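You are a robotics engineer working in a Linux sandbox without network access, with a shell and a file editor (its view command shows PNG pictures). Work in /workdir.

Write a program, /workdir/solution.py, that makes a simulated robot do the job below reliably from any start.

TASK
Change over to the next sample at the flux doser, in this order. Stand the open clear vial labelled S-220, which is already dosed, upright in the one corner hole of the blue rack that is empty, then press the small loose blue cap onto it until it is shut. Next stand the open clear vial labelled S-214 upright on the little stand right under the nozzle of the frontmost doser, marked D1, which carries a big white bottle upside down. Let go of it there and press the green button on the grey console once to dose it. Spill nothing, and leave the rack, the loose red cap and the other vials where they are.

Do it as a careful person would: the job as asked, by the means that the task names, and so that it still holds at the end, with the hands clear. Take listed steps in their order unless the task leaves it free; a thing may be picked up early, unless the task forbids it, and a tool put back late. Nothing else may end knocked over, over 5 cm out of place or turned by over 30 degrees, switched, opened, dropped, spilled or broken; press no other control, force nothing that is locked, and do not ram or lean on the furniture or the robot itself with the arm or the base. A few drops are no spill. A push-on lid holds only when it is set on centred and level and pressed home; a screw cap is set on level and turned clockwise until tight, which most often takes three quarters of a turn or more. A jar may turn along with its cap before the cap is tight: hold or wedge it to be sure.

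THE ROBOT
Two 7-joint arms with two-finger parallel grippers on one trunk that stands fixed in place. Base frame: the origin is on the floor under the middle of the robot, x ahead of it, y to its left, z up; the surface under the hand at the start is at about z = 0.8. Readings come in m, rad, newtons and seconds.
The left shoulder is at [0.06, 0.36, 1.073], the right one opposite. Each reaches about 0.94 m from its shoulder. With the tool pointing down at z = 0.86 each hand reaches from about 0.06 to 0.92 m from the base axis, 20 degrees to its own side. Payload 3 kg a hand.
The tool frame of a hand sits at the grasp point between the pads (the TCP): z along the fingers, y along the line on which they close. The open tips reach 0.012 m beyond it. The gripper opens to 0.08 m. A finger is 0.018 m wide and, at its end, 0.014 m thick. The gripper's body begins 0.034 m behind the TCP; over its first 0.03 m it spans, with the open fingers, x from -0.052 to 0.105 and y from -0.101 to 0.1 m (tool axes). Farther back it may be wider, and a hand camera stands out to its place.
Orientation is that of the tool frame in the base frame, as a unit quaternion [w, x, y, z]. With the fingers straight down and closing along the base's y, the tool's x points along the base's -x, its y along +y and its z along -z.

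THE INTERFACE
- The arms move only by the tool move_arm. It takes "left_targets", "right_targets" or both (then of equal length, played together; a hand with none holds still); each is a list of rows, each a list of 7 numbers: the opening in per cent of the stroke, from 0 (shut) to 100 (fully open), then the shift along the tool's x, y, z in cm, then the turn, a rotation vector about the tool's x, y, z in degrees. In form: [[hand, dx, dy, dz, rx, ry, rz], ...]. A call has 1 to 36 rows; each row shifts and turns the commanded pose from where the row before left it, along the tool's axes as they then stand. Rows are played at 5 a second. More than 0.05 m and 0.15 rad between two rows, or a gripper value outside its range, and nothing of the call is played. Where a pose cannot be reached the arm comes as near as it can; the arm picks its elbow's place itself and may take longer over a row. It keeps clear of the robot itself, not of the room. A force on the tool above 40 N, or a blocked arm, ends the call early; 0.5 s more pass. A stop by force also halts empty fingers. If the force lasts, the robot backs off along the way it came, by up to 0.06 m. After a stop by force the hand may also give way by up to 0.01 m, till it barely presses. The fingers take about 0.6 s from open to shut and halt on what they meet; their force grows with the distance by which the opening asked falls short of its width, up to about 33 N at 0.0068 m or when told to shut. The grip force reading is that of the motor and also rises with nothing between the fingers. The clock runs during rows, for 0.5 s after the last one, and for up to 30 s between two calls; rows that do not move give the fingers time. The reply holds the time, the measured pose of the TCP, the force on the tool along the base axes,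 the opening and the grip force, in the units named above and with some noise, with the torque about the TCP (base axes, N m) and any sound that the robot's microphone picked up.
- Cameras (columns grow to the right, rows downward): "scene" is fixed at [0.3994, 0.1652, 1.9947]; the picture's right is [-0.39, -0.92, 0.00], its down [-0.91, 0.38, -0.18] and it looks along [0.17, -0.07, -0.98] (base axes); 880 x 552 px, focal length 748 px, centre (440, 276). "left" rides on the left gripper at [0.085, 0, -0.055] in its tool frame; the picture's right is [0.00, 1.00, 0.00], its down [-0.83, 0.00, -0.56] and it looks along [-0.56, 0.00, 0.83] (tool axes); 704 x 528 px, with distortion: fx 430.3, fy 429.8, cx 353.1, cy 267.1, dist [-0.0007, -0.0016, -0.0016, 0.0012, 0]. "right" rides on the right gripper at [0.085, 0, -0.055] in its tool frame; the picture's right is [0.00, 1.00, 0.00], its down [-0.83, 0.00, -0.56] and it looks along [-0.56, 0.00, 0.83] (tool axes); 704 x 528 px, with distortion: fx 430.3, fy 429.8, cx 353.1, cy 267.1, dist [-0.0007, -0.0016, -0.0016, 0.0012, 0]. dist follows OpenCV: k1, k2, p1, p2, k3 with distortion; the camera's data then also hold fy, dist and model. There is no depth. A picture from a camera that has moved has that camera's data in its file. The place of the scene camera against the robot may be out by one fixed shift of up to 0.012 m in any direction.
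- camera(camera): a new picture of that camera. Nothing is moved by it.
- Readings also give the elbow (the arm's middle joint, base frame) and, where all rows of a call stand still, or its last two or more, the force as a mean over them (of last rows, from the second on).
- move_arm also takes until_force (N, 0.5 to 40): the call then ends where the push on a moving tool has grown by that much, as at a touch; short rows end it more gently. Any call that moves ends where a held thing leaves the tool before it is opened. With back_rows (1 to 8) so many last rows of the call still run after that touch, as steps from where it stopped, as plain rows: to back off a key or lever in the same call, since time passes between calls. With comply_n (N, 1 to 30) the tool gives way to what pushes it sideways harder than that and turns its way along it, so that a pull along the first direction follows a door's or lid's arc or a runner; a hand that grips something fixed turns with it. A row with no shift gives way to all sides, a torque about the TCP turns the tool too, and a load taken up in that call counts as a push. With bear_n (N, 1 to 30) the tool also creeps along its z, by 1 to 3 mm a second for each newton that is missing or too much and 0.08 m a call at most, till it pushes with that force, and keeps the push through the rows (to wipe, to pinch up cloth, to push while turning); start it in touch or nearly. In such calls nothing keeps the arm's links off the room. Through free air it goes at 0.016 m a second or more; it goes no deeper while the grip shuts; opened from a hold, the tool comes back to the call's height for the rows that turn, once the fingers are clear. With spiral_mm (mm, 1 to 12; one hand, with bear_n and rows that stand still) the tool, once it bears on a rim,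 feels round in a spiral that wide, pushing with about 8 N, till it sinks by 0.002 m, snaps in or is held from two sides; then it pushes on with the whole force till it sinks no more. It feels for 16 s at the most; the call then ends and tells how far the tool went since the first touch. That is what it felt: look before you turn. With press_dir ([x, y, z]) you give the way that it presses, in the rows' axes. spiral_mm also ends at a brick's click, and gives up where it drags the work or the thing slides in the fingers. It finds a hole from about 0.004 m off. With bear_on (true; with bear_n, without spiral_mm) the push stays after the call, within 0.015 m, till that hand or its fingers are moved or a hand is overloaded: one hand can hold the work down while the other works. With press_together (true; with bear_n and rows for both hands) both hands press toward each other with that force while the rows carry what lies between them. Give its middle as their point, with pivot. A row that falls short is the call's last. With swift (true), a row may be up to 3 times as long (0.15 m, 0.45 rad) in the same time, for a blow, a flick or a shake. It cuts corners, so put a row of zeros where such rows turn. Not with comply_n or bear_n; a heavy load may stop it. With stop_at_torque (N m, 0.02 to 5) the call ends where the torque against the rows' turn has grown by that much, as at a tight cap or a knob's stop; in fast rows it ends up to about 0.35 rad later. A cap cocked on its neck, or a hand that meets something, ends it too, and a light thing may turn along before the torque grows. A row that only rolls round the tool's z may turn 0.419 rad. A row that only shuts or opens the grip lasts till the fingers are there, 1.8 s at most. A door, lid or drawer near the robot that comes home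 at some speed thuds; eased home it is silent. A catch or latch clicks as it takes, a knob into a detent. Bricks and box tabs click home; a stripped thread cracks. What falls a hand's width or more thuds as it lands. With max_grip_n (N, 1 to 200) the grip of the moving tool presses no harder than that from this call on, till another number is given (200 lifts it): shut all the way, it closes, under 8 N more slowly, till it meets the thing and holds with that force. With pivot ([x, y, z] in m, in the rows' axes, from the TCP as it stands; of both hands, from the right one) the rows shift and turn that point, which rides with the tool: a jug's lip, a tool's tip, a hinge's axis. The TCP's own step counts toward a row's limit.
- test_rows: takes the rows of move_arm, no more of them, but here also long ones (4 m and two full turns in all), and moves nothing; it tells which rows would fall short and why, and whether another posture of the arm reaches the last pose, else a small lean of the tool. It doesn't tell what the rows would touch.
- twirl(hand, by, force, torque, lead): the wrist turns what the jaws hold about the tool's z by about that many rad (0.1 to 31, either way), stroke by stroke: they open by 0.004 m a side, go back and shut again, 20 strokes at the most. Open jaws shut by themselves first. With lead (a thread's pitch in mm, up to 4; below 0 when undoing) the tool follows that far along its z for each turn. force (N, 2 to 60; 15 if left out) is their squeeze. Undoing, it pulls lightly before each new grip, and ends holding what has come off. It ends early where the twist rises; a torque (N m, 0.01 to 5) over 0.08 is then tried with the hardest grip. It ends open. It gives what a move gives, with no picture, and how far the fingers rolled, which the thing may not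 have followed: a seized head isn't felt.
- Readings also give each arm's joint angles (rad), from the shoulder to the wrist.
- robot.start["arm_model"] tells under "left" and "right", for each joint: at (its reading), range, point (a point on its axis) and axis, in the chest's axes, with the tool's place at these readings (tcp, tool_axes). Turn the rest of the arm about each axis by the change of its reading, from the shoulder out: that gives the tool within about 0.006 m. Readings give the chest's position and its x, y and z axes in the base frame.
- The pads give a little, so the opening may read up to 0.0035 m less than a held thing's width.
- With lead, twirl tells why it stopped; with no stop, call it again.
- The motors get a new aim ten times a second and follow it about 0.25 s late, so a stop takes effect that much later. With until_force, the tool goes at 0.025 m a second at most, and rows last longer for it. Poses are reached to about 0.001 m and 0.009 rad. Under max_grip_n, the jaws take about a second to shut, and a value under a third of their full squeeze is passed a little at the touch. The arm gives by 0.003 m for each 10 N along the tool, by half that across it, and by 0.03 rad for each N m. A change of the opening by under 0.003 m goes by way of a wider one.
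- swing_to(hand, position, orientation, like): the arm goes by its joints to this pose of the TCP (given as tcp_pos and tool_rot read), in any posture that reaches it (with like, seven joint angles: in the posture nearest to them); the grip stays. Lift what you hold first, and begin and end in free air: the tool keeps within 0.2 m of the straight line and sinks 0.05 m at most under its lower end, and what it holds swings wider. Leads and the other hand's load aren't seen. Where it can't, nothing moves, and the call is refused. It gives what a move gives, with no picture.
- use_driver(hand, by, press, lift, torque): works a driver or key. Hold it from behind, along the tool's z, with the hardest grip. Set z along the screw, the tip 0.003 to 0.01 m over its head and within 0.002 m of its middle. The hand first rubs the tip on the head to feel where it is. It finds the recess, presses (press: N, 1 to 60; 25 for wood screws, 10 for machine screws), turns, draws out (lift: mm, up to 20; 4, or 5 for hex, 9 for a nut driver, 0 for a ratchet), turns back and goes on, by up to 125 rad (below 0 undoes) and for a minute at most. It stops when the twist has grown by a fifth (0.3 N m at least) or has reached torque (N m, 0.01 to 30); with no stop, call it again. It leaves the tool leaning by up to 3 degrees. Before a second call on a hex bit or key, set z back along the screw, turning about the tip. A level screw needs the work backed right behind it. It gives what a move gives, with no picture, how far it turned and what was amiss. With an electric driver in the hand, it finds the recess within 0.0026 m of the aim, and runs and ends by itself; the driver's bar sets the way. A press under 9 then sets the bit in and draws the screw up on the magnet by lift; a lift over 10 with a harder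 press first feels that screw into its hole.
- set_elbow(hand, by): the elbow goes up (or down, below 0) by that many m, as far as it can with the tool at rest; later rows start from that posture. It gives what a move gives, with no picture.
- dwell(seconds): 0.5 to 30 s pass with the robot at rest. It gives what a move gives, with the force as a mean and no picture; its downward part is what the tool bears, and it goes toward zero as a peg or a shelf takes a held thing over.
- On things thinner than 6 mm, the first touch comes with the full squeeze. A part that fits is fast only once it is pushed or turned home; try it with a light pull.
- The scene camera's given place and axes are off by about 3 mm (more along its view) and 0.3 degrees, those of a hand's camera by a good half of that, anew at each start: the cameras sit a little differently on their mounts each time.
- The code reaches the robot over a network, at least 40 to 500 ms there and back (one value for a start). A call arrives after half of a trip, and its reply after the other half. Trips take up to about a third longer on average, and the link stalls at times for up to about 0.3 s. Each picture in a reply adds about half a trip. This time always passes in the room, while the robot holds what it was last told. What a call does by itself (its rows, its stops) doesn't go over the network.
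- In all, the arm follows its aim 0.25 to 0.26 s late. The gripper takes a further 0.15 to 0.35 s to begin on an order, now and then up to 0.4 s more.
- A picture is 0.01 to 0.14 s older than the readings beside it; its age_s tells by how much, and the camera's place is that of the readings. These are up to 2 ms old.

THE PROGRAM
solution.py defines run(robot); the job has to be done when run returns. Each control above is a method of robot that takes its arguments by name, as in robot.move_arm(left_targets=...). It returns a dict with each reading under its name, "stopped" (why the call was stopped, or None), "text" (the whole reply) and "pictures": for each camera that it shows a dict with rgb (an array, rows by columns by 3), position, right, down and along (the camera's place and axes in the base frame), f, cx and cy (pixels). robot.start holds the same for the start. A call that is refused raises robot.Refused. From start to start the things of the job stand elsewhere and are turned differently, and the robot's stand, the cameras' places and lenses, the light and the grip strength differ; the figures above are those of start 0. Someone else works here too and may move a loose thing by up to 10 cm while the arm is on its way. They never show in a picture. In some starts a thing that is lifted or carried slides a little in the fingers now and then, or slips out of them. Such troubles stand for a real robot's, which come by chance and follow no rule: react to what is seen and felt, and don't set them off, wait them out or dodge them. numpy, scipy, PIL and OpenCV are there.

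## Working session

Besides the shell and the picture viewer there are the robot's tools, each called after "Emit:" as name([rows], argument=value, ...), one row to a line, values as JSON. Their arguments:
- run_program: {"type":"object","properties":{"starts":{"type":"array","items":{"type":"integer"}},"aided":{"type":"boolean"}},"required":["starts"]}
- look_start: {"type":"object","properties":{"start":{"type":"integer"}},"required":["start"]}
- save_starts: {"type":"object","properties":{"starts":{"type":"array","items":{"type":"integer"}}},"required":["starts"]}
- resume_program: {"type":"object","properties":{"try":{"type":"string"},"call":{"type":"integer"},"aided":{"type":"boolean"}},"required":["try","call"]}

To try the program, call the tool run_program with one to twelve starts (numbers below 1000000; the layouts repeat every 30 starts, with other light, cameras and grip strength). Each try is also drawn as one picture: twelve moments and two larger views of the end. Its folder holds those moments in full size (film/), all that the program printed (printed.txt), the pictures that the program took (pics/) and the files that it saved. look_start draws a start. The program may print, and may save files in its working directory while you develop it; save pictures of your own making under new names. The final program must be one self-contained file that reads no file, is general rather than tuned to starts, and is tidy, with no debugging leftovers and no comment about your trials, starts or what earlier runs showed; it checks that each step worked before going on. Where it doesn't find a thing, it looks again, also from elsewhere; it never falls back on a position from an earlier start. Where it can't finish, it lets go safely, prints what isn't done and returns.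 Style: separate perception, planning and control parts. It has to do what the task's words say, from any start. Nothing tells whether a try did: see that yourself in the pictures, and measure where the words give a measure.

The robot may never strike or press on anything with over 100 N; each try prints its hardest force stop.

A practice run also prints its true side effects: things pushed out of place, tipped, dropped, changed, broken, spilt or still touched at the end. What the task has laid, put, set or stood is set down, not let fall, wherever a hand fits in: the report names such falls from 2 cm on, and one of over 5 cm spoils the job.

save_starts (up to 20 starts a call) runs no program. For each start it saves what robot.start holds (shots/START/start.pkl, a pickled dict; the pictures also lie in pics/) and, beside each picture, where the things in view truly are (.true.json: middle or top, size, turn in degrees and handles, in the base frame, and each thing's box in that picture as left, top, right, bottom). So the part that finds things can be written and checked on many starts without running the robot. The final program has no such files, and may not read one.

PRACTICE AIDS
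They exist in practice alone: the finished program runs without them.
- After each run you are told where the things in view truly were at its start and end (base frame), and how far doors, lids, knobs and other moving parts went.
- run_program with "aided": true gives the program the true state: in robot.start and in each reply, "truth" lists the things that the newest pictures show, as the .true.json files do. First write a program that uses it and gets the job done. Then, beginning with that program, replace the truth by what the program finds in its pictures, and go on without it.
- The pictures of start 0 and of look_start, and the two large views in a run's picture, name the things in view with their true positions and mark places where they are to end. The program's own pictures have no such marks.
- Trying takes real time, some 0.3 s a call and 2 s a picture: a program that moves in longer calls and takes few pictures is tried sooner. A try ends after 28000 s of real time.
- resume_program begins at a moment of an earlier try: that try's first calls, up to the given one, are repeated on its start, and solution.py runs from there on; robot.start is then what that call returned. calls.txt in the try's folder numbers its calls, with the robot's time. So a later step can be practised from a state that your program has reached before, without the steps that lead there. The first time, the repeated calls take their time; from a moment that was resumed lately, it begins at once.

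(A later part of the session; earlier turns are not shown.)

```bash
cd /workdir && sed -n 1,420p solution.py
```

```text
"""Sample change-over at the flux doser.

The right hand racks the dosed vial, caps it and draws the next vial from the
rack. The left hand takes that vial from the side, because only a level hand
fits under the nozzle, and stands it in the doser's cup. Then the green button
is pressed once.

Parts: geometry, perception, planning, control, job. Lengths are in metres,
angles in radians, places in the base frame.
"""
from contextlib import suppress
from dataclasses import dataclass
from itertools import combinations, product
from typing import Callable

import cv2
import numpy as np
from scipy.optimize import least_squares
from scipy.spatial.transform import Rotation

# ----------------------------------------------------------------------------
# Geometry
# ----------------------------------------------------------------------------

UP = np.array([0.0, 0.0, 1.0])


def unit(vector):
    vector = np.asarray(vector, float)
    return vector / np.linalg.norm(vector, axis=-1, keepdims=True)


def heading(angle):
    """The level unit vector at this angle from the base's x."""
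    return np.array([np.cos(angle), np.sin(angle), 0.0])


def bearing(vector):
    return float(np.arctan2(vector[1], vector[0]))


def wrap(angle):
    return (angle + np.pi) % (2 * np.pi) - np.pi


def rotation(vector):
    return Rotation.from_rotvec(vector).as_matrix()


def rotation_vector(matrix):
    return Rotation.from_matrix(matrix).as_rotvec()


def at_height(point, z):
    return np.array([point[0], point[1], z])


def level_distance(a, b):
    return float(np.hypot(a[0] - b[0], a[1] - b[1]))


@dataclass
class Frame:
    """A level frame on the bench; heights in it are those of the base frame."""
    origin: np.ndarray
    angle: float

    def place(self, x, y, z=0.0):
        return (at_height(self.origin, z) + x * heading(self.angle)
                + y * heading(self.angle + np.pi / 2))

    def local(self, points):
        return (np.asarray(points) - at_height(self.origin, 0.0)) @ rotation(self.angle * UP)


@dataclass
class Pose:
    position: np.ndarray
    axes: np.ndarray

    def shifted(self, shift):
        return Pose(self.position + shift, self.axes)


# ----------------------------------------------------------------------------
# The things of the job
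# ----------------------------------------------------------------------------

@dataclass
class Shape:
    """An upright cylinder, or a ring if it has a bore, that stands out by its colour."""
    colour: str
    radius: float
    height: float
    bore: float = 0.0


RIM = Shape("white", 0.01633, 0.002, bore=0.01473)      # of an open vial
CAP = Shape("blue", 0.018, 0.008)
CUP = Shape("white", 0.024, 0.020)                      # the stand under a doser

BENCH = 0.8
VIAL_HEIGHT = 0.061             # from a vial's foot to the middle of its rim
VIAL_WIDTH = 0.031
CAP_WIDTH = 0.0365

PANEL_TOP = 0.85
BUTTON_TOP = 0.861
CONSOLE_BOX = ((-0.04, 0.12), (-0.13, 0.285))           # about the green button

RACK_TOP = 0.843
RACK_HALF = np.array([0.087, 0.043])
RACK_HOLES = np.array([[x, y] for y in (-0.021, 0.021) for x in (-0.063, -0.021, 0.021, 0.063)])
RACKED_RIM = 0.804 + VIAL_HEIGHT                        # also the middle of a cap that is shut

CUP_FLOOR = 0.995
CUP_MIDDLE = 0.997
CUP_TOP = 1.007
NOZZLE_TIP = 1.085

# ----------------------------------------------------------------------------
# Perception
# ----------------------------------------------------------------------------

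class View:
    """One picture, with its camera's pose corrected by the mount error."""

    def __init__(self, picture, mount=None):
        mount = np.zeros(6) if mount is None else mount
        axes = np.column_stack([picture[name] for name in ("right", "down", "along")])
        self.picture = picture
        self.eye = np.asarray(picture["position"]) + axes @ mount[:3]
        self.axes = axes @ rotation(mount[3:])
        self._channels = {}

    def project(self, points):
        """Pixels of these points; those behind the camera land far outside."""
        local = (np.asarray(points) - self.eye) @ self.axes
        depth = np.maximum(local[..., 2], 1e-3)
        x, y = (np.clip(local[..., i] / depth, -2.0, 2.0) for i in (0, 1))
        lens = self.picture
        k1, k2, p1, p2, k3 = lens.get("dist", np.zeros(5))
        r2 = x * x + y * y
        radial = 1 + r2 * (k1 + r2 * (k2 + r2 * k3))
        u = x * radial + 2 * p1 * x * y + p2 * (r2 + 2 * x * x)
        v = y * radial + 2 * p2 * x * y + p1 * (r2 + 2 * y * y)
        return np.stack([lens["cx"] + lens["f"] * u, lens["cy"] + lens.get("fy", lens["f"]) * v], -1)

    def shows(self, points, margin=2):
        pixels = self.project(points)
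        size = np.array(self.picture["rgb"].shape[1::-1])
        return np.all((pixels >= margin) & (pixels <= size - 1 - margin), -1)

    def channel(self, name):
        """How much of a colour each pixel has, in grey levels."""
        if name not in self._channels:
            r, g, b = np.moveaxis(self.picture["rgb"].astype(np.float32), -1, 0)
            self._channels[name] = {
                "light": lambda: (r + g + b) / 3,
                "white": lambda: np.minimum(np.minimum(r, g), b),
                "blue": lambda: b - (r + g) / 2,
                "green": lambda: g - np.maximum(r, b),
                "red": lambda: r - np.maximum(g, b),
            }[name]()
        return self._channels[name]

    def sample(self, name, points):
        """The channel's values at a grid (rows, columns, 3) of points."""
        pixels = self.project(points).astype(np.float32)
        return cv2.remap(self.channel(name), pixels[..., 0], pixels[..., 1], cv2.INTER_LINEAR)


def level_grid(centre, half, step):
    """Points of a level square about the centre; rows run along x."""
    span = np.arange(-half, half + step / 2, step)
    x, y = np.meshgrid(span, span, indexing="ij")
    return np.asarray(centre) + np.stack([x, y, np.zeros_like(x)], -1)


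def circle(centre, radius, count=24):
    angles = np.linspace(0, 2 * np.pi, count, endpoint=False)
    return np.asarray(centre) + radius * np.stack([np.cos(angles), np.sin(angles), 0 * angles], -1)


def colour_mask(view, colour, grid):
    amount = view.sample(colour, grid)
    return ((amount > 22) & (amount > 0.38 * view.sample("light", grid))).astype(np.uint8)


def colour_spots(view, colour, radius, centre, half, step=0.002):
    """Middles of the round patches of this colour and size in a level square."""
    grid = level_grid(centre, half + 2 * radius, step)
    mask = cv2.morphologyEx(colour_mask(view, colour, grid), cv2.MORPH_OPEN, np.ones((3, 3), np.uint8))
    count, labels = cv2.connectedComponents(mask)
    spots = []
    for label in range(1, count):
        points = grid[labels == label]
        if not 0.5 < len(points) * step ** 2 / (np.pi * radius ** 2) < 2.2:
            continue
        narrow, wide = 2 * np.sqrt(np.linalg.eigvalsh(np.cov(points[:, :2].T))) / radius
        if 0.65 < narrow < 1.35 and wide < 1.8 and np.all(np.abs(points.mean(0) - centre) <= half):
            spots.append(points.mean(0))
    return spots


def find_console(view):
    """The console's frame: at the green button, with the blue one along its -y."""
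    middle = np.array([0.65, 0.0, 0.858])
    blues = colour_spots(view, "blue", 0.0108, middle, 0.5)
    for green in colour_spots(view, "green", 0.0108, middle, 0.5):
        around = circle(green, 0.022)[None]
        on_panel = np.median(view.sample("white", around)) > 90
        for blue in blues:
            if on_panel and abs(level_distance(green, blue) - 0.048) < 0.006:
                return Frame(green, bearing(green - blue) - np.pi / 2)
    return None


@dataclass
class Fit:
    centre: np.ndarray
    axis: np.ndarray
    support: float      # the share of the outline that edges in the picture confirm


def outline(view, shape, centre, axis, count=72):
    """Points of the shape's silhouette, and the ways in which its colour ends there."""
    centre, axis = centre[..., None, :], axis[..., None, :]
    first = unit(np.cross([0.0, 1.0, 0.0], axis))
    angles = np.linspace(0, 2 * np.pi, count, endpoint=False)[:, None]
    radial = np.cos(angles) * first + np.sin(angles) * np.cross(axis, first)
    points, ways = [], []
    for radius, sense in ((shape.radius, 1), (shape.bore, -1)):
        if radius:
            middle = centre + radius * radial
            facing = np.sum(sense * radial * unit(view.eye - middle), -1, keepdims=True)
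            points.append(middle - np.tanh(facing / 0.03) * shape.height / 2 * axis)
            ways.append(sense * radial)
    return np.concatenate(points, -2), np.concatenate(ways, -2)


def edge_offsets(view, colour, points, ways, reach):
    """How far along each way the colour falls most steeply, and whether it does so clearly."""
    steps = np.linspace(-reach, reach, 41)
    lines = points[:, None] + steps[None, :, None] * ways[:, None]
    profiles = cv2.GaussianBlur(view.sample(colour, lines), (9, 1), 1.5, borderType=cv2.BORDER_REPLICATE)
    fall = -np.gradient(profiles, axis=1)
    index = np.arange(len(points))
    peak = 1 + np.argmax(fall[:, 1:-1], 1)
    before, top, after = (fall[index, peak + k] for k in (-1, 0, 1))
    between = 0.5 * (before - after) / np.minimum(before - 2 * top + after, -1e-6)
    drop = profiles[index, np.maximum(peak - 6, 0)] - profiles[index, np.minimum(peak + 6, len(steps) - 1)]
    clear = (top >= before) & (top >= after) & (drop > 10) & view.shows(lines).all(1)
    return steps[peak] + np.clip(between, -1, 1) * (steps[1] - steps[0]), clear


def fit_shape(view, shape, centre, axis=UP, freedom=2, reach=0.004):
    """Fit the shape to the picture's edges, from a guess that is off by less than reach.

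    It may shift sideways (freedom 2), or also rise and tilt (freedom 5).
    """
    def posed(values):
        full = np.r_[values, np.zeros(5 - len(values))]
        return centre + full[:3], unit(axis + np.r_[full[3:], 0.0] / shape.radius)

    centre = np.asarray(centre, float)
    pixel = np.linalg.norm(centre - view.eye) / view.picture["f"]
    values, support = np.zeros(freedom), 0.0
    for search in (reach, max(0.002, 3 * pixel), max(0.0012, 3 * pixel)):
        points, ways = outline(view, shape, *posed(values))
        offsets, clear = edge_offsets(view, shape.colour, points, ways, search)
        if clear.sum() < 12:
            return Fit(*posed(values), 0.0)
        edges = view.project(points + offsets[:, None] * ways)[clear]
        tangent = view.project(points + 1e-4 * np.cross(posed(values)[1], ways)) - view.project(points)
        normal = unit(tangent[clear] @ np.array([[0.0, 1.0], [-1.0, 0.0]]))

        def misses(trial):
            return np.sum((view.project(outline(view, shape, *posed(trial))[0][clear]) - edges) * normal, 1)

        result = least_squares(misses, values, loss="cauchy", f_scale=max(0.5, 0.1 * search / pixel),
                               x_scale=1e-3, xtol=1e-4, ftol=1e-4)
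        values = result.x
        support = np.sum(np.abs(result.fun) < max(0.8, 0.0004 / pixel)) / len(points)
    return Fit(*posed(values), support)


def peak_offset(scores):
    """Where a table of scores peaks, from its middle, to a fraction of a cell; and how high."""
    peak = np.array(np.unravel_index(np.argmax(scores), scores.shape))
    if np.any(peak == 0) or np.any(peak == np.array(scores.shape) - 1):
        return np.zeros(2), 0.0
    row, column = peak
    lines = (scores[row - 1:row + 2, column], scores[row, column - 1:column + 2])
    between = [0.5 * (a - c) / min(a - 2 * b + c, -1e-9) for a, b, c in lines]
    return peak + between - (np.array(scores.shape) - 1) / 2, float(scores[row, column])


def matching_marks(first, second, centre, reach):
    """Where two views place the same printed marks of a level panel: (marks, 2, 3)."""
    step, patch = 0.0003, 14
    grid = level_grid(centre, 0.08, step)
    maps = [cv2.GaussianBlur(view.sample("light", grid), (0, 0), 1.0) for view in (first, second)]
    wide = patch + int(reach / step)
    shared = (first.shows(grid) & second.shows(grid)).astype(np.uint8)
    shared = cv2.erode(shared, np.ones((2 * wide + 1,) * 2, np.uint8), borderValue=0)
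    corners = cv2.goodFeaturesToTrack(maps[0], 60, 0.01, patch, mask=shared, blockSize=9)
    pairs = []
    for column, row in [] if corners is None else corners[:, 0].astype(int):
        mark, field = (image[row - half:row + half + 1, column - half:column + half + 1]
                       for image, half in zip(maps, (patch, wide)))
        offset, score = peak_offset(cv2.matchTemplate(field, mark, cv2.TM_CCOEFF_NORMED))
        if score > 0.9:
            pairs.append([grid[row, column], grid[row, column] + np.r_[offset * step, 0.0]])
    return np.reshape(pairs, (-1, 2, 3))


def find_mount(pictures, centre):
    """The camera's mount error that makes its pictures of a level panel agree.

    Also tells on how many marks they then agree.
    """
    mount, agreeing = np.zeros(6), 0
    for reach, slack in ((0.012, 0.001), (0.002, 0.0002)):
        views = [View(picture, mount) for picture in pictures]
        links = [(i, j, matching_marks(views[i], views[j], centre, reach))
                 for i, j in combinations(range(len(views)), 2)]

        def replaced(index, points, trial):
            view = View(pictures[index], trial)
            rays = (points - views[index].eye) @ views[index].axes @ view.axes.T
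            return view.eye[:2] + rays[:, :2] * (centre[2] - view.eye[2]) / rays[:, 2:]

        def gaps(trial):
            return np.vstack([replaced(i, marks[:, 0], trial) - replaced(j, marks[:, 1], trial)
                              for i, j, marks in links])

        def misses(trial):
            return np.r_[gaps(trial).ravel() / slack, trial / 0.008]

        mount = least_squares(misses, mount, loss="cauchy", x_scale=1e-3).x
        agreeing = int(np.sum(np.linalg.norm(gaps(mount), axis=1) < 0.0004))
    return mount, agreeing


def ring_spots(view, radius, gap, centre, half, step=0.001):
    """Middles of the thin bright rings of this radius in a level square."""
    grid = level_grid(centre, half + radius + gap, step)
    image = view.sample("white", grid)

    def shifted(offset):
        move = np.array([[1.0, 0.0, -offset[1] / step], [0.0, 1.0, -offset[0] / step]])
        return cv2.warpAffine(image, move, image.shape[::-1])

    ways = circle(np.zeros(3), 1.0)
    votes = np.zeros_like(image)
    for way in ways:
        inside, on, outside = (shifted(way * (radius + k * gap)) for k in (-1, 0, 1))
        votes += np.clip((on - np.maximum(inside, outside)) / 12, 0, 1) / len(ways)
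    votes = cv2.GaussianBlur(votes, (0, 0), 0.7)
    peaks = (votes > 0.58) & (votes == cv2.dilate(votes, np.ones((15, 15), np.uint8)))
    return list(grid[peaks & np.all(np.abs(grid - centre) <= half, -1)])


def confirmed(view, shape, spots, centre):
    """The fitted middles of the spots that do have this shape, nearest to the centre first."""
    fits = [fit_shape(view, shape, spot) for spot in spots]
    return sorted((fit.centre for fit in fits if fit.support > 0.5), key=lambda at: level_distance(at, centre))


def find_rims(view, centre, half):
    """The rims of the open vials that are as high as the centre."""
    return confirmed(view, RIM, ring_spots(view, 0.0155, 0.003, centre, half), centre)


def find_caps(view, centre, half):
    return confirmed(view, CAP, colour_spots(view, "blue", CAP.radius, centre, half), centre)


def find_cups(view, centre, half):
    spots = ring_spots(view, 0.0212, 0.005, at_height(centre, CUP_TOP), half)
    return confirmed(view, CUP, [at_height(spot, CUP_MIDDLE) for spot in spots], centre)


def find_lids(view, centre, half):
    """Outlines of the tops of the red cap and of the jars."""
    kinds = (("red", 0.0185, BENCH + 0.008), ("red", 0.028, BENCH + 0.066), ("blue", 0.028, BENCH + 0.066))
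    return [circle(spot, radius + 0.002, 72) for colour, radius, top in kinds
            for spot in colour_spots(view, colour, radius, at_height(centre, top), half)]


def find_held(view, shape, guess, across):
    """The shape's place and tilt, where it may have slid and swung between pads that close along across."""
    slides = np.linspace(-0.018, 0.018, 25)
    rise, shift, tilt = np.array(list(product(slides, slides, np.linspace(-0.5, 0.5, 13)))).T[..., None]
    sideways = unit(np.cross(UP, across))
    centres, axes = guess + rise * UP + shift * sideways, np.cos(tilt) * UP + np.sin(tilt) * sideways
    points, ways = outline(view, shape, centres, axes, 24)
    inside, outside = (view.sample(shape.colour, points + step * ways) for step in (-0.0009, 0.0009))
    best = np.argsort(-np.clip((inside - outside) / 40, 0, 1).mean(1))[:4]
    fits = [fit_shape(view, shape, centres[i], axes[i], freedom=5, reach=0.003) for i in best]
    return max(fits, key=lambda fit: fit.support)


def shows_shut_cap(view, rim):
    """Whether a blue cap sits level and right down on this rim."""
    fit = fit_shape(view, CAP, fit_shape(view, CAP, rim).centre, freedom=5)
    return fit.support > 0.4 and fit.centre[2] < rim[2] + 0.002 and np.hypot(*fit.axis[:2]) < 0.08


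def rack_pattern(angle, step):
    """Weights that favour blue on the rack's deck, and none in its holes or around it."""
    points = Frame(np.zeros(3), angle).local(level_grid(np.zeros(3), 0.105, step))
    beyond = np.max(np.abs(points[..., :2]) - RACK_HALF, -1)
    to_hole = np.min(np.linalg.norm(points[..., None, :2] - RACK_HOLES, axis=-1), -1)
    deck = (beyond < 0) & (to_hole > 0.019)
    bare = ((beyond >= 0) & (beyond < 0.006)) | (to_hole < 0.012)
    return ((1.0 * deck - bare) / deck.sum()).astype(np.float32)
```

Emit:
run_program(starts=[127,142,149,125,120,121,122,130,132,134,135,136])

```text
start 127: the program ran to its end; ended at 441 s after 239 calls; force stops 0; side effects: none; picture: runs/024_start127/film.png
truly, at the start (base frame, m): dosed sample vial middle [0.581, -0.197, 0.831], turned 118.0 degrees; corner blue rack well top [0.693, -0.285, 0.804], turned 175.0 degrees; sample vial middle [0.823, -0.255, 0.835], turned 175.0 degrees; first doser stand top [0.856, 0.32, 0.995], turned -90.0 degrees; dose button middle [0.679, 0.022, 0.856], slid to -0.0 (shut 0.0, open 0.004); front mixer cup middle [0.632, 0.433, 1.206], turned to 0.0 degrees (shut 0.0, open 360.0); front mixer clamp middle [0.621, 0.434, 1.268], turned to 0.0 degrees (shut 0.0, open 155.0); doser dial middle [0.679, 0.142, 0.86], turned to 0.0 degrees (shut 0.0, open 135.0); grams dial middle [0.679, 0.078, 0.86], turned to 0.0 degrees (shut 0.0, open 100.0); extraction switch middle [0.679, 0.21, 0.86], turned to 60.0 degrees (shut 0.0, open 60.0); reset switch middle [0.671, 0.278, 0.86], turned to 60.0 degrees (shut 0.0, open 60.0); main switch middle [0.76, 0.21, 0.859], turned to 90.0 degrees (shut 0.0, open 90.0); front mixer button middle [0.679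, -0.026, 0.856], slid to -0.0 (shut 0.0, open 0.004); rear mixer button middle [0.679, -0.074, 0.856], slid to -0.0 (shut 0.0, open 0.004); emergency stop button middle [0.76, -0.07, 0.874], slid to 0.0 (shut 0.0, open 0.008); vial cap middle [0.52, 0.1, 0.804], turned -90.0 degrees
truly, at the end (base frame, m): dosed sample vial middle [0.694, -0.285, 0.835], turned 162.0 degrees; corner blue rack well top [0.693, -0.285, 0.804], turned 175.0 degrees; sample vial middle [0.823, -0.255, 0.835], turned 175.0 degrees; first doser stand top [0.856, 0.32, 0.995], turned -90.0 degrees; dose button middle [0.679, 0.022, 0.856], slid to -0.0 (shut 0.0, open 0.004); front mixer clamp middle [0.621, 0.434, 1.268], turned to 0.0 degrees (shut 0.0, open 155.0); front mixer cup middle [0.632, 0.433, 1.206], turned to 0.0 degrees (shut 0.0, open 360.0); vial cap middle [0.697, -0.243, 0.865], turned 175.0 degrees; rejected sample vial middle [0.697, -0.243, 0.835], turned 175.0 degrees; vial cap middle [0.616, -0.136, 0.804], turned -164.0 degrees; vial cap middle [0.781, -0.251, 0.865], turned 175.0 degrees; small vial rack middle [0.758, -0.27, 0.821], turned 175.0 degrees; blank vial middle [0.777, -0.293, 0.835], turned 175.0 degrees
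truly, parts that move: dose button slides from 0 (shut) to 4 (open) mm: -0 at the start, -0 to -0 on the way, -0 at the end; front mixer cup turns from 0 (shut) to 360 (open) degrees: 0 at the start, 0 to 0 on the way, 0 at the end; front mixer clamp turns from 0 (shut) to 155 (open) degrees: 0 at the start, 0 to 0 on the way, 0 at the end; doser dial turns from 0 (shut) to 135 (open) degrees: 0 at the start, 0 to 0 on the way, 0 at the end; grams dial turns from 0 (shut) to 100 (open) degrees: 0 at the start, 0 to 0 on the way, 0 at the end; extraction switch turns from 0 (shut) to 60 (open) degrees: 60 at the start, 60 to 60 on the way, 60 at the end; reset switch turns from 0 (shut) to 60 (open) degrees: 60 at the start, 60 to 60 on the way, 60 at the end; main switch turns from 0 (shut) to 90 (open) degrees: 90 at the start, 90 to 90 on the way, 90 at the end
Trouble: the right hand was stopped: stopped in row 13 (right hand): the held thing left the tool; the commanded pose is now the measured one.
Trouble: the right hand was stopped: stopped in row 12 (right hand): the held thing left the tool; the commanded pose is now the measured one.
Trouble: the cap does not snap on.
Trouble: the cap does not snap on.
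Not done: cap S-220; find the stand of doser D1; stand S-214 under the nozzle; press the green button.

start 142: the program ran to its end; ended at 284 s after 121 calls; force stops 0; side effects: none; picture: runs/024_start142/film.png
truly, at the start (base frame, m): dosed sample vial middle [0.539, -0.091, 0.831], turned 70.0 degrees; corner blue rack well top [0.687, -0.348, 0.804], turned -90.0 degrees; sample vial middle [0.645, -0.222, 0.835], turned -90.0 degrees; first doser stand top [0.956, 0.269, 0.995], turned -90.0 degrees; dose button middle [0.779, -0.028, 0.856], slid to -0.0 (shut 0.0, open 0.004); front mixer cup middle [0.732, 0.383, 1.206], turned to 0.0 degrees (shut 0.0, open 360.0); front mixer clamp middle [0.721, 0.384, 1.268], turned to 0.0 degrees (shut 0.0, open 155.0); extraction switch middle [0.779, 0.16, 0.86], turned to 60.0 degrees (shut 0.0, open 60.0); doser dial middle [0.779, 0.092, 0.86], turned to 0.0 degrees (shut 0.0, open 135.0); reset switch middle [0.771, 0.228, 0.86], turned to 60.0 degrees (shut 0.0, open 60.0); grams dial middle [0.779, 0.028, 0.86], turned to 0.0 degrees (shut 0.0, open 100.0); main switch middle [0.86, 0.16, 0.859], turned to 90.0 degrees (shut 0.0, open 90.0); vial cap middle [0.62, 0.05, 0.804], turned -90.0 degrees; vial cap middle [0.645, -0.348, 0.865], turned -90.0 degrees; vial cap middle [0.645, -0.264, 0.865], turned -90.0 degrees; front mixer button middle [0.779, -0.076, 0.856], slid to -0.0 (shut 0.0, open 0.004)
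truly, at the end (base frame, m): dosed sample vial middle [0.689, -0.347, 0.835], turned 42.0 degrees; corner blue rack well top [0.688, -0.348, 0.804], turned -90.0 degrees; sample vial middle [0.955, 0.269, 1.026], turned 36.0 degrees; first doser stand top [0.956, 0.269, 0.995], turned -90.0 degrees; dose button middle [0.779, -0.028, 0.856], slid to -0.0 (shut 0.0, open 0.004); vial cap middle [0.646, -0.348, 0.865], turned -90.0 degrees; vial cap middle [0.645, -0.264, 0.865], turned -90.0 degrees; vial cap middle [0.62, 0.05, 0.804], turned -90.0 degrees; jar lid middle [0.659, -0.44, 0.859], turned -90.0 degrees; rejected sample vial middle [0.646, -0.348, 0.835], turned -90.0 degrees; vial cap middle [0.689, -0.347, 0.865], turned -121.0 degrees; sample vial middle [0.645, -0.264, 0.835], turned -90.0 degrees; iron ore jar middle [0.659, -0.44, 0.831], turned -90.0 degrees; front mixer cup middle [0.732, 0.383, 1.206], turned to 0.0 degrees (shut 0.0, open 360.0); small vial rack middle [0.666, -0.285, 0.821], turned -90.0 degrees; jar lid middle [0.659, -0.525, 0.859], turned -90.0 degrees
truly, parts that move: dose button slides from 0 (shut) to 4 (open) mm: -0 at the start, -0 to 3.4 on the way, -0 at the end; front mixer cup turns from 0 (shut) to 360 (open) degrees: 0 at the start, 0 to 0 on the way, 0 at the end; front mixer clamp turns from 0 (shut) to 155 (open) degrees: 0 at the start, 0 to 0 on the way, 0 at the end; extraction switch turns from 0 (shut) to 60 (open) degrees: 60 at the start, 60 to 60 on the way, 60 at the end; doser dial turns from 0 (shut) to 135 (open) degrees: 0 at the start, 0 to 0 on the way, 0 at the end; reset switch turns from 0 (shut) to 60 (open) degrees: 60 at the start, 60 to 60 on the way, 60 at the end; grams dial turns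 from 0 (shut) to 100 (open) degrees: 0 at the start, 0 to 0 on the way, 0 at the end; main switch turns from 0 (shut) to 90 (open) degrees: 90 at the start, 90 to 90 on the way, 90 at the end
Done.

start 149: the program ran to its end; ended at 323 s after 138 calls; force stops 0; side effects: none; picture: runs/024_start149/film.png
truly, at the start (base frame, m): dosed sample vial middle [0.479, -0.203, 0.831], turned 13.0 degrees; corner blue rack well top [0.722, -0.348, 0.804], turned -90.0 degrees; sample vial middle [0.68, -0.222, 0.835], turned -90.0 degrees; first doser stand top [0.956, 0.269, 0.995], turned -90.0 degrees; dose button middle [0.779, -0.028, 0.856], slid to -0.0 (shut 0.0, open 0.004); front mixer clamp middle [0.721, 0.384, 1.268], turned to 0.0 degrees (shut 0.0, open 155.0); vial cap middle [0.68, -0.348, 0.865], turned -90.0 degrees; front mixer cup middle [0.732, 0.383, 1.206], turned to 0.0 degrees (shut 0.0, open 360.0); vial cap middle [0.68, -0.264, 0.865], turned -90.0 degrees; jar lid middle [0.694, -0.44, 0.859], turned -90.0 degrees; rejected sample vial middle [0.68, -0.348, 0.835], turned -90.0 degrees; sample vial middle [0.68, -0.264, 0.835], turned -90.0 degrees; small vial rack middle [0.701, -0.285, 0.821], turned -90.0 degrees; jar lid middle [0.694, -0.525, 0.859], turned -90.0 degrees; iron ore jar middle [0.694, -0.44, 0.831], turned -90.0 degrees; blank vial middle [0.722, -0.264, 0.835], turned -90.0 degrees
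truly, at the end (base frame, m): corner blue rack well top [0.722, -0.348, 0.804], turned -90.0 degrees; sample vial middle [0.955, 0.27, 1.026], turned 36.0 degrees; first doser stand top [0.956, 0.269, 0.995], turned -90.0 degrees; dose button middle [0.779, -0.028, 0.856], slid to -0.0 (shut 0.0, open 0.004); vial cap middle [0.62, 0.05, 0.804], turned -90.0 degrees; vial cap middle [0.68, -0.348, 0.865], turned -90.0 degrees; vial cap middle [0.68, -0.264, 0.865], turned -90.0 degrees; rejected sample vial middle [0.68, -0.348, 0.835], turned -90.0 degrees; front mixer cup middle [0.732, 0.383, 1.206], turned to 0.0 degrees (shut 0.0, open 360.0); jar lid middle [0.694, -0.44, 0.859], turned -90.0 degrees; vial cap middle [0.722, -0.348, 0.865], turned -114.0 degrees; sample vial middle [0.68, -0.264, 0.835], turned -90.0 degrees; front mixer clamp middle [0.721, 0.384, 1.268], turned to 0.0 degrees (shut 0.0, open 155.0); extraction switch middle [0.779, 0.16, 0.86], turned to 60.0 degrees (shut 0.0, open 60.0); iron ore jar middle [0.694, -0.44, 0.831], turned -90.0 degrees; reset switch middle [0.771, 0.228, 0.86], turned to 60.0 degrees (shut 0.0, open 60.0)
truly, parts that move: dose button slides from 0 (shut) to 4 (open) mm: -0 at the start, -0 to 3.3 on the way, -0 at the end; front mixer clamp turns from 0 (shut) to 155 (open) degrees: 0 at the start, 0 to 0 on the way, 0 at the end; front mixer cup turns from 0 (shut) to 360 (open) degrees: 0 at the start, 0 to 0 on the way, 0 at the end; grams dial turns from 0 (shut) to 100 (open) degrees: 0 at the start, 0 to 0 on the way, 0 at the end; front mixer button slides from 0 (shut) to 4 (open) mm: -0 at the start, -0 to -0 on the way, -0 at the end; rear mixer button slides from 0 (shut) to 4 (open) mm: -0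 at the start, -0 to -0 on the way, -0 at the end; doser dial turns from 0 (shut) to 135 (open) degrees: 0 at the start, 0 to 0 on the way, 0 at the end; emergency stop button slides from 0 (shut) to 8 (open) mm: 0 at the start, 0 to 0 on the way, 0 at the end
Done.

start 125: the program ran to its end; ended at 300 s after 135 calls; force stops 0; side effects: none; picture: runs/024_start125/film.png
truly, at the start (base frame, m): dosed sample vial middle [0.55, -0.082, 0.831], turned -102.0 degrees; corner blue rack well top [0.679, -0.248, 0.804], turned -90.0 degrees; sample vial middle [0.637, -0.122, 0.835], turned -90.0 degrees; first doser stand top [0.906, 0.37, 0.995], turned -90.0 degrees; dose button middle [0.729, 0.072, 0.856], slid to -0.0 (shut 0.0, open 0.004); front mixer cup middle [0.682, 0.483, 1.206], turned to 0.0 degrees (shut 0.0, open 360.0); front mixer clamp middle [0.671, 0.484, 1.268], turned to 0.0 degrees (shut 0.0, open 155.0); vial cap middle [0.57, 0.15, 0.804], turned -90.0 degrees; doser dial middle [0.729, 0.192, 0.86], turned to 0.0 degrees (shut 0.0, open 135.0); extraction switch middle [0.729, 0.26, 0.86], turned to 60.0 degrees (shut 0.0, open 60.0); grams dial middle [0.729, 0.128, 0.86], turned to 0.0 degrees (shut 0.0, open 100.0); reset switch middle [0.721, 0.328, 0.86], turned to 60.0 degrees (shut 0.0, open 60.0); vial cap middle [0.637, -0.248, 0.865], turned -90.0 degrees; vial cap middle [0.57, 0.0, 0.804], turned -90.0 degrees; front mixer button middle [0.729, 0.024, 0.856], slid to -0.0 (shut 0.0, open 0.004); vial cap middle [0.637, -0.164, 0.865], turned -90.0 degrees
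truly, at the end (base frame, m): dosed sample vial middle [0.679, -0.247, 0.835], turned -121.0 degrees; corner blue rack well top [0.679, -0.248, 0.804], turned -90.0 degrees; sample vial middle [0.906, 0.367, 1.026], turned -54.0 degrees; first doser stand top [0.906, 0.37, 0.995], turned -90.0 degrees; dose button middle [0.729, 0.072, 0.856], slid to -0.0 (shut 0.0, open 0.004); vial cap middle [0.57, 0.15, 0.804], turned -90.0 degrees; jar lid middle [0.651, -0.34, 0.859], turned -90.0 degrees; vial cap middle [0.637, -0.248, 0.865], turned -90.0 degrees; jar lid middle [0.651, -0.425, 0.859], turned -90.0 degrees; iron ore jar middle [0.651, -0.34, 0.831], turned -90.0 degrees; rejected sample vial middle [0.637, -0.248, 0.835], turned -90.0 degrees; grams dial middle [0.729, 0.128, 0.86], turned to 0.0 degrees (shut 0.0, open 100.0); vial cap middle [0.679, -0.247, 0.865], turned -116.0 degrees; doser dial middle [0.729, 0.192, 0.86], turned to 0.0 degrees (shut 0.0, open 135.0); limestone jar middle [0.651, -0.425, 0.831], turned -90.0 degrees; vial cap middle [0.637, -0.164, 0.865], turned -90.0 degrees
truly, parts that move: dose button slides from 0 (shut) to 4 (open) mm: -0 at the start, -0 to 3.4 on the way, -0 at the end; front mixer cup turns from 0 (shut) to 360 (open) degrees: 0 at the start, 0 to 0 on the way, 0 at the end; front mixer clamp turns from 0 (shut) to 155 (open) degrees: 0 at the start, 0 to 0 on the way, 0 at the end; doser dial turns from 0 (shut) to 135 (open) degrees: 0 at the start, 0 to 0 on the way, 0 at the end; extraction switch turns from 0 (shut) to 60 (open) degrees: 60 at the start, 60 to 60 on the way, 60 at the end; grams dial turns from 0 (shut) to 100 (open) degrees: 0 at the start, 0 to 0 on the way, 0 at the end; reset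 switch turns from 0 (shut) to 60 (open) degrees: 60 at the start, 60 to 60 on the way, 60 at the end; front mixer button slides from 0 (shut) to 4 (open) mm: -0 at the start, -0 to -0 on the way, -0 at the end
Done.

start 120: the program ran to its end; ended at 290 s after 128 calls; force stops 0; side effects: none; picture: runs/024_start120/film.png
truly, at the start (base frame, m): dosed sample vial middle [0.442, -0.095, 0.831], turned -150.0 degrees; corner blue rack well top [0.702, -0.248, 0.804], turned -90.0 degrees; sample vial middle [0.66, -0.122, 0.835], turned -90.0 degrees; first doser stand top [0.906, 0.369, 0.995], turned -90.0 degrees; dose button middle [0.729, 0.072, 0.856], slid to -0.0 (shut 0.0, open 0.004); vial cap middle [0.66, -0.248, 0.865], turned -90.0 degrees; dosing cap middle [0.906, 0.369, 1.286], turned -90.0 degrees; jar lid middle [0.674, -0.34, 0.859], turned -90.0 degrees; vial cap middle [0.66, -0.164, 0.865], turned -90.0 degrees; jar lid middle [0.674, -0.425, 0.859], turned -90.0 degrees; rejected sample vial middle [0.66, -0.248, 0.835], turned -90.0 degrees; doser dial middle [0.729, 0.192, 0.86], turned to 0.0 degrees (shut 0.0, open 135.0); extraction switch middle [0.729, 0.26, 0.86], turned to 60.0 degrees (shut 0.0, open 60.0); iron ore jar middle [0.674, -0.34, 0.831], turned -90.0 degrees; grams dial middle [0.729, 0.128, 0.86], turned to 0.0 degrees (shut 0.0, open 100.0); sample vial middle [0.66, -0.164, 0.835], turned -90.0 degrees
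truly, at the end (base frame, m): dosed sample vial middle [0.701, -0.247, 0.835], turned -175.0 degrees; sample vial middle [0.905, 0.369, 1.026], turned -59.0 degrees; first doser stand top [0.906, 0.369, 0.995], turned -90.0 degrees; dose button middle [0.729, 0.072, 0.856], slid to -0.0 (shut 0.0, open 0.004); vial cap middle [0.57, 0.15, 0.804], turned -90.0 degrees; jar lid middle [0.674, -0.34, 0.859], turned -90.0 degrees; vial cap middle [0.66, -0.248, 0.865], turned -90.0 degrees; jar lid middle [0.674, -0.425, 0.859], turned -90.0 degrees; grams dial middle [0.729, 0.128, 0.86], turned to 0.0 degrees (shut 0.0, open 100.0); doser dial middle [0.729, 0.192, 0.86], turned to 0.0 degrees (shut 0.0, open 135.0); rejected sample vial middle [0.66, -0.248, 0.835], turned -90.0 degrees; iron ore jar middle [0.674, -0.34, 0.831], turned -90.0 degrees; extraction switch middle [0.729, 0.26, 0.86], turned to 60.0 degrees (shut 0.0, open 60.0); vial cap middle [0.701, -0.247, 0.865], turned -116.0 degrees; limestone jar middle [0.674, -0.425, 0.831], turned -90.0 degrees; vial cap middle [0.66, -0.164, 0.865], turned -90.0 degrees
truly, parts that move: dose button slides from 0 (shut) to 4 (open) mm: -0 at the start, -0 to 3.5 on the way, -0 at the end; doser dial turns from 0 (shut) to 135 (open) degrees: 0 at the start, 0 to 0 on the way, 0 at the end; extraction switch turns from 0 (shut) to 60 (open) degrees: 60 at the start, 60 to 60 on the way, 60 at the end; grams dial turns from 0 (shut) to 100 (open) degrees: 0 at the start, 0 to 0 on the way, 0 at the end; front mixer button slides from 0 (shut) to 4 (open) mm: -0 at the start, -0 to -0 on the way, -0 at the end; rear mixer button slides from 0 (shut) to 4 (open) mm: -0 at the start, -0 to -0 on the way, -0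 at the end; emergency stop button slides from 0 (shut) to 8 (open) mm: 0 at the start, 0 to 0 on the way, 0 at the end; main switch turns from 0 (shut) to 90 (open) degrees: 90 at the start, 90 to 90 on the way, 90 at the end
Done.

start 121: the program ran to its end; ended at 308 s after 122 calls; force stops 0; side effects: none; picture: runs/024_start121/film.png
truly, at the start (base frame, m): dosed sample vial middle [0.619, -0.063, 0.831], turned -84.0 degrees; corner blue rack well top [0.742, -0.345, 0.804], turned -81.0 degrees; sample vial middle [0.681, -0.227, 0.835], turned -81.0 degrees; first doser stand top [0.856, 0.319, 0.995], turned -90.0 degrees; dose button middle [0.679, 0.022, 0.856], slid to -0.0 (shut 0.0, open 0.004); front mixer clamp middle [0.621, 0.434, 1.268], turned to 0.0 degrees (shut 0.0, open 155.0); front mixer cup middle [0.632, 0.433, 1.206], turned to 0.0 degrees (shut 0.0, open 360.0); dosing cap middle [0.856, 0.319, 1.286], turned -90.0 degrees; vial cap middle [0.688, -0.269, 0.865], turned -81.0 degrees; vial cap middle [0.701, -0.352, 0.865], turned -81.0 degrees; sample vial middle [0.688, -0.269, 0.835], turned -81.0 degrees; reset switch middle [0.671, 0.278, 0.86], turned to 60.0 degrees (shut 0.0, open 60.0); extraction switch middle [0.679, 0.21, 0.86], turned to 60.0 degrees (shut 0.0, open 60.0); flux bottle middle [0.856, 0.319, 1.431], turned -90.0 degrees; rejected sample vial middle [0.701, -0.352, 0.835], turned -81.0 degrees; doser dial middle [0.679, 0.142, 0.86], turned to 0.0 degrees (shut 0.0, open 135.0)
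truly, at the end (base frame, m): dosed sample vial middle [0.74, -0.346, 0.835], turned -82.0 degrees; corner blue rack well top [0.742, -0.345, 0.804], turned -81.0 degrees; sample vial middle [0.856, 0.32, 1.026], turned 36.0 degrees; first doser stand top [0.856, 0.319, 0.995], turned -90.0 degrees; dose button middle [0.679, 0.022, 0.856], slid to -0.0 (shut 0.0, open 0.004); vial cap middle [0.52, 0.1, 0.804], turned -90.0 degrees; doser dial middle [0.679, 0.142, 0.86], turned to 0.0 degrees (shut 0.0, open 135.0); extraction switch middle [0.679, 0.21, 0.86], turned to 60.0 degrees (shut 0.0, open 60.0); grams dial middle [0.679, 0.078, 0.86], turned to 0.0 degrees (shut 0.0, open 100.0); reset switch middle [0.671, 0.278, 0.86], turned to 60.0 degrees (shut 0.0, open 60.0); front mixer cup middle [0.632, 0.433, 1.206], turned to 0.0 degrees (shut 0.0, open 360.0); vial cap middle [0.688, -0.269, 0.865], turned -81.0 degrees; vial cap middle [0.701, -0.352, 0.865], turned -81.0 degrees; front mixer clamp middle [0.621, 0.434, 1.268], turned to 0.0 degrees (shut 0.0, open 155.0); front mixer button middle [0.679, -0.026, 0.856], slid to -0.0 (shut 0.0, open 0.004); sample vial middle [0.688, -0.269, 0.835], turned -81.0 degrees
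truly, parts that move: dose button slides from 0 (shut) to 4 (open) mm: -0 at the start, -0 to 3.4 on the way, -0 at the end; front mixer clamp turns from 0 (shut) to 155 (open) degrees: 0 at the start, 0 to 0 on the way, 0 at the end; front mixer cup turns from 0 (shut) to 360 (open) degrees: 0 at the start, 0 to 0 on the way, 0 at the end; reset switch turns from 0 (shut) to 60 (open) degrees: 60 at the start, 60 to 60 on the way, 60 at the end; extraction switch turns from 0 (shut) to 60 (open) degrees: 60 at the start, 60 to 60 on the way, 60 at the end; doser dial turns from 0 (shut) to 135 (open) degrees: 0 at the start, 0 to 0 on the way, 0 at the end; rear mixer button slides from 0 (shut) to 4 (open) mm: -0 at the start, -0 to -0 on the way, -0 at the end; front mixer button slides from 0 (shut) to 4 (open) mm: -0 at the start, -0 to -0 on the way, -0 at the end
Done.

start 122: the program ran to its end; ended at 353 s after 152 calls; force stops 0; side effects: none; picture: runs/024_start122/film.png
truly, at the start (base frame, m): dosed sample vial middle [0.559, -0.111, 0.831], turned 89.0 degrees; corner blue rack well top [0.731, -0.249, 0.804], turned -68.0 degrees; sample vial middle [0.645, -0.147, 0.835], turned -68.0 degrees; first doser stand top [0.856, 0.37, 0.995], turned -90.0 degrees; dose button middle [0.679, 0.072, 0.856], slid to -0.0 (shut 0.0, open 0.004); front mixer cup middle [0.632, 0.483, 1.206], turned to 0.0 degrees (shut 0.0, open 360.0); front mixer clamp middle [0.621, 0.484, 1.268], turned to 0.0 degrees (shut 0.0, open 155.0); vial cap middle [0.661, -0.186, 0.865], turned -68.0 degrees; vial cap middle [0.692, -0.264, 0.865], turned -68.0 degrees; extraction switch middle [0.679, 0.26, 0.86], turned to 60.0 degrees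 (shut 0.0, open 60.0); dosing cap middle [0.856, 0.37, 1.286], turned -90.0 degrees; doser dial middle [0.679, 0.192, 0.86], turned to 0.0 degrees (shut 0.0, open 135.0); reset switch middle [0.671, 0.328, 0.86], turned to 60.0 degrees (shut 0.0, open 60.0); sample vial middle [0.661, -0.186, 0.835], turned -68.0 degrees; grams dial middle [0.679, 0.128, 0.86], turned to 0.0 degrees (shut 0.0, open 100.0); vial cap middle [0.52, 0.15, 0.804], turned -90.0 degrees
truly, at the end (base frame, m): dosed sample vial middle [0.728, -0.249, 0.835], turned 73.0 degrees; corner blue rack well top [0.731, -0.249, 0.804], turned -68.0 degrees; sample vial middle [0.856, 0.368, 1.026], turned -54.0 degrees; first doser stand top [0.856, 0.37, 0.995], turned -90.0 degrees; dose button middle [0.679, 0.072, 0.856], slid to -0.0 (shut 0.0, open 0.004); vial cap middle [0.52, 0.15, 0.804], turned -90.0 degrees; grams dial middle [0.679, 0.128, 0.86], turned to 0.0 degrees (shut 0.0, open 100.0); doser dial middle [0.679, 0.192, 0.86], turned to 0.0 degrees (shut 0.0, open 135.0); extraction switch middle [0.679, 0.26, 0.86], turned to 60.0 degrees (shut 0.0, open 60.0); front mixer button middle [0.679, 0.024, 0.856], slid to -0.0 (shut 0.0, open 0.004); reset switch middle [0.671, 0.328, 0.86], turned to 60.0 degrees (shut 0.0, open 60.0); vial cap middle [0.692, -0.264, 0.865], turned -68.0 degrees; rear mixer button middle [0.679, -0.024, 0.856], slid to -0.0 (shut 0.0, open 0.004); vial cap middle [0.661, -0.186, 0.865], turned -68.0 degrees; front mixer cup middle [0.632, 0.483, 1.206], turned to 0.0 degrees (shut 0.0, open 360.0); rejected sample vial middle [0.692, -0.264, 0.835], turned -68.0 degrees
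truly, parts that move: dose button slides from 0 (shut) to 4 (open) mm: -0 at the start, -0 to 3.7 on the way, -0 at the end; front mixer cup turns from 0 (shut) to 360 (open) degrees: 0 at the start, 0 to 0 on the way, 0 at the end; front mixer clamp turns from 0 (shut) to 155 (open) degrees: 0 at the start, 0 to 0 on the way, 0 at the end; extraction switch turns from 0 (shut) to 60 (open) degrees: 60 at the start, 60 to 60 on the way, 60 at the end; doser dial turns from 0 (shut) to 135 (open) degrees: 0 at the start, 0 to 0 on the way, 0 at the end; reset switch turns from 0 (shut) to 60 (open) degrees: 60 at the start, 60 to 60 on the way, 60 at the end; grams dial turns from 0 (shut) to 100 (open) degrees: 0 at the start, 0 to 0 on the way, 0 at the end; rear mixer button slides from 0 (shut) to 4 (open) mm: -0 at the start, -0 to -0 on the way, -0 at the end
Done.

start 130: the program ran to its end; ended at 332 s after 173 calls; force stops 0; side effects: none; picture: runs/024_start130/film.png
truly, at the start (base frame, m): dosed sample vial middle [0.575, -0.2, 0.831], turned -90.0 degrees; corner blue rack well top [0.674, -0.218, 0.804], turned 77.0 degrees; sample vial middle [0.688, -0.35, 0.835], turned 77.0 degrees; first doser stand top [0.756, 0.269, 0.995], turned -90.0 degrees; dose button middle [0.579, -0.028, 0.856], slid to -0.0 (shut 0.0, open 0.004); front mixer clamp middle [0.521, 0.384, 1.268], turned to 0.0 degrees (shut 0.0, open 155.0); dosing cap middle [0.756, 0.269, 1.286], turned -90.0 degrees; flux bottle middle [0.756, 0.269, 1.431], turned -90.0 degrees; extraction switch middle [0.579, 0.16, 0.86], turned to 60.0 degrees (shut 0.0, open 60.0); rear mixer button middle [0.579, -0.124, 0.856], slid to -0.0 (shut 0.0,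 open 0.004); doser dial middle [0.579, 0.092, 0.86], turned to 0.0 degrees (shut 0.0, open 135.0); reset switch middle [0.571, 0.228, 0.86], turned to 60.0 degrees (shut 0.0, open 60.0); main switch middle [0.66, 0.16, 0.859], turned to 90.0 degrees (shut 0.0, open 90.0); vial cap middle [0.697, -0.309, 0.865], turned 77.0 degrees; emergency stop button middle [0.66, -0.12, 0.874], slid to 0.0 (shut 0.0, open 0.008); grams dial middle [0.579, 0.028, 0.86], turned to 0.0 degrees (shut 0.0, open 100.0)
truly, at the end (base frame, m): dosed sample vial middle [0.672, -0.219, 0.835], turned -138.0 degrees; corner blue rack well top [0.674, -0.218, 0.804], turned 77.0 degrees; sample vial middle [0.755, 0.269, 1.026], turned 121.0 degrees; first doser stand top [0.756, 0.269, 0.995], turned -90.0 degrees; dose button middle [0.579, -0.028, 0.856], slid to -0.0 (shut 0.0, open 0.004); front mixer cup middle [0.532, 0.383, 1.206], turned to 0.0 degrees (shut 0.0, open 360.0); extraction switch middle [0.579, 0.16, 0.86], turned to 60.0 degrees (shut 0.0, open 60.0); doser dial middle [0.579, 0.092, 0.86], turned to 0.0 degrees (shut 0.0, open 135.0); reset switch middle [0.571, 0.228, 0.86], turned to 60.0 degrees (shut 0.0, open 60.0); grams dial middle [0.579, 0.028, 0.86], turned to 0.0 degrees (shut 0.0, open 100.0); front mixer clamp middle [0.521, 0.384, 1.268], turned to 0.0 degrees (shut 0.0, open 155.0); main switch middle [0.66, 0.16, 0.859], turned to 90.0 degrees (shut 0.0, open 90.0); vial cap middle [0.42, 0.05, 0.804], turned -90.0 degrees; blank vial middle [0.647, -0.341, 0.835], turned 77.0 degrees; front mixer button middle [0.579, -0.076, 0.856], slid to -0.0 (shut 0.0, open 0.004); blank vial middle [0.656, -0.3, 0.835], turned 77.0 degrees
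truly, parts that move: dose button slides from 0 (shut) to 4 (open) mm: -0 at the start, -0 to 3.6 on the way, -0 at the end; front mixer clamp turns from 0 (shut) to 155 (open) degrees: 0 at the start, 0 to 0 on the way, 0 at the end; extraction switch turns from 0 (shut) to 60 (open) degrees: 60 at the start, 60 to 60 on the way, 60 at the end; rear mixer button slides from 0 (shut) to 4 (open) mm: -0 at the start, -0 to -0 on the way, -0 at the end; doser dial turns from 0 (shut) to 135 (open) degrees: 0 at the start, 0 to 0 on the way, 0 at the end; reset switch turns from 0 (shut) to 60 (open) degrees: 60 at the start, 60 to 60 on the way, 60 at the end; main switch turns from 0 (shut) to 90 (open) degrees: 90 at the start, 90 to 90 on the way, 90 at the end; emergency stop button slides from 0 (shut) to 8 (open) mm: 0 at the start, 0 to 0 on the way, 0 at the end
Done.

start 132: the program ran to its end; ended at 298 s after 134 calls; force stops 0; side effects: none; picture: runs/024_start132/film.png
truly, at the start (base frame, m): dosed sample vial middle [0.283, -0.113, 0.831], turned -180.0 degrees; corner blue rack well top [0.45, -0.298, 0.804], turned -90.0 degrees; sample vial middle [0.408, -0.172, 0.835], turned -90.0 degrees; first doser stand top [0.706, 0.32, 0.995], turned -90.0 degrees; dose button middle [0.529, 0.022, 0.856], slid to -0.0 (shut 0.0, open 0.004); dosing cap middle [0.706, 0.32, 1.286], turned -90.0 degrees; vial cap middle [0.408, -0.214, 0.865], turned -90.0 degrees; front mixer clamp middle [0.471, 0.434, 1.268], turned to 0.0 degrees (shut 0.0, open 155.0); vial cap middle [0.408, -0.298, 0.865], turned -90.0 degrees; front mixer cup middle [0.482, 0.433, 1.206], turned to 0.0 degrees (shut 0.0, open 360.0); blank vial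 middle [0.45, -0.214, 0.835], turned -90.0 degrees; blank vial middle [0.45, -0.172, 0.835], turned -90.0 degrees; sample vial middle [0.408, -0.214, 0.835], turned -90.0 degrees; small vial rack middle [0.429, -0.235, 0.821], turned -90.0 degrees; rear mixer button middle [0.529, -0.074, 0.856], slid to -0.0 (shut 0.0, open 0.004); rejected sample vial middle [0.408, -0.298, 0.835], turned -90.0 degrees
truly, at the end (base frame, m): dosed sample vial middle [0.449, -0.298, 0.835], turned 142.0 degrees; corner blue rack well top [0.45, -0.298, 0.804], turned -90.0 degrees; sample vial middle [0.705, 0.32, 1.026], turned -60.0 degrees; first doser stand top [0.706, 0.32, 0.995], turned -90.0 degrees; dose button middle [0.529, 0.022, 0.856], slid to -0.0 (shut 0.0, open 0.004); vial cap middle [0.408, -0.298, 0.865], turned -90.0 degrees; vial cap middle [0.449, -0.298, 0.865], turned -126.0 degrees; jar lid middle [0.422, -0.39, 0.859], turned -90.0 degrees; doser dial middle [0.529, 0.142, 0.86], turned to 0.0 degrees (shut 0.0, open 135.0); extraction switch middle [0.529, 0.21, 0.86], turned to 60.0 degrees (shut 0.0, open 60.0); grams dial middle [0.529, 0.078, 0.86], turned to 0.0 degrees (shut 0.0, open 100.0); vial cap middle [0.408, -0.214, 0.865], turned -90.0 degrees; jar lid middle [0.422, -0.475, 0.859], turned -90.0 degrees; rejected sample vial middle [0.408, -0.298, 0.835], turned -90.0 degrees; iron ore jar middle [0.422, -0.39, 0.831], turned -90.0 degrees; reset switch middle [0.521, 0.278, 0.86], turned to 60.0 degrees (shut 0.0, open 60.0)
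truly, parts that move: dose button slides from 0 (shut) to 4 (open) mm: -0 at the start, -0 to 3.6 on the way, -0 at the end; front mixer clamp turns from 0 (shut) to 155 (open) degrees: 0 at the start, 0 to 0 on the way, 0 at the end; front mixer cup turns from 0 (shut) to 360 (open) degrees: 0 at the start, 0 to 0 on the way, 0 at the end; rear mixer button slides from 0 (shut) to 4 (open) mm: -0 at the start, -0 to -0 on the way, -0 at the end; front mixer button slides from 0 (shut) to 4 (open) mm: -0 at the start, -0 to -0 on the way, -0 at the end; grams dial turns from 0 (shut) to 100 (open) degrees: 0 at the start, 0 to 0 on the way, 0 at the end; emergency stop button slides from 0 (shut) to 8 (open) mm: 0 at the start, 0 to 0 on the way, 0 at the end; doser dial turns from 0 (shut) to 135 (open) degrees: 0 at the start, 0 to 0 on the way, 0 at the end
Done.

start 134: the program ran to its end; ended at 306 s after 136 calls; force stops 0; side effects: none; picture: runs/024_start134/film.png
truly, at the start (base frame, m): dosed sample vial middle [0.365, -0.077, 0.831], turned 80.0 degrees; corner blue rack well top [0.498, -0.298, 0.804], turned -90.0 degrees; sample vial middle [0.456, -0.172, 0.835], turned -90.0 degrees; first doser stand top [0.806, 0.319, 0.995], turned -90.0 degrees; dose button middle [0.629, 0.022, 0.856], slid to -0.0 (shut 0.0, open 0.004); front mixer cup middle [0.582, 0.433, 1.206], turned to 0.0 degrees (shut 0.0, open 360.0); front mixer clamp middle [0.571, 0.434, 1.268], turned to 0.0 degrees (shut 0.0, open 155.0); extraction switch middle [0.629, 0.21, 0.86], turned to 60.0 degrees (shut 0.0, open 60.0); doser dial middle [0.629, 0.142, 0.86], turned to 0.0 degrees (shut 0.0, open 135.0); dosing cap middle [0.806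, 0.319, 1.286], turned -90.0 degrees; reset switch middle [0.621, 0.278, 0.86], turned to 60.0 degrees (shut 0.0, open 60.0); grams dial middle [0.629, 0.078, 0.86], turned to 0.0 degrees (shut 0.0, open 100.0); vial cap middle [0.456, -0.214, 0.865], turned -90.0 degrees; vial cap middle [0.47, 0.1, 0.804], turned -90.0 degrees; main switch middle [0.71, 0.21, 0.859], turned to 90.0 degrees (shut 0.0, open 90.0); vial cap middle [0.456, -0.298, 0.865], turned -90.0 degrees
truly, at the end (base frame, m): dosed sample vial middle [0.497, -0.298, 0.835], turned 45.0 degrees; sample vial middle [0.806, 0.32, 1.026], turned 35.0 degrees; first doser stand top [0.806, 0.319, 0.995], turned -90.0 degrees; dose button middle [0.629, 0.022, 0.856], slid to -0.0 (shut 0.0, open 0.004); vial cap middle [0.456, -0.298, 0.865], turned -90.0 degrees; jar lid middle [0.47, -0.39, 0.859], turned -90.0 degrees; vial cap middle [0.497, -0.298, 0.865], turned -119.0 degrees; vial cap middle [0.456, -0.214, 0.865], turned -90.0 degrees; jar lid middle [0.47, -0.475, 0.859], turned -90.0 degrees; rejected sample vial middle [0.456, -0.298, 0.835], turned -90.0 degrees; iron ore jar middle [0.47, -0.39, 0.831], turned -90.0 degrees; doser dial middle [0.629, 0.142, 0.86], turned to 0.0 degrees (shut 0.0, open 135.0); extraction switch middle [0.629, 0.21, 0.86], turned to 60.0 degrees (shut 0.0, open 60.0); vial cap middle [0.47, 0.1, 0.804], turned -90.0 degrees; sample vial middle [0.456, -0.214, 0.835], turned -90.0 degrees; grams dial middle [0.629, 0.078, 0.86], turned to 0.0 degrees (shut 0.0, open 100.0)
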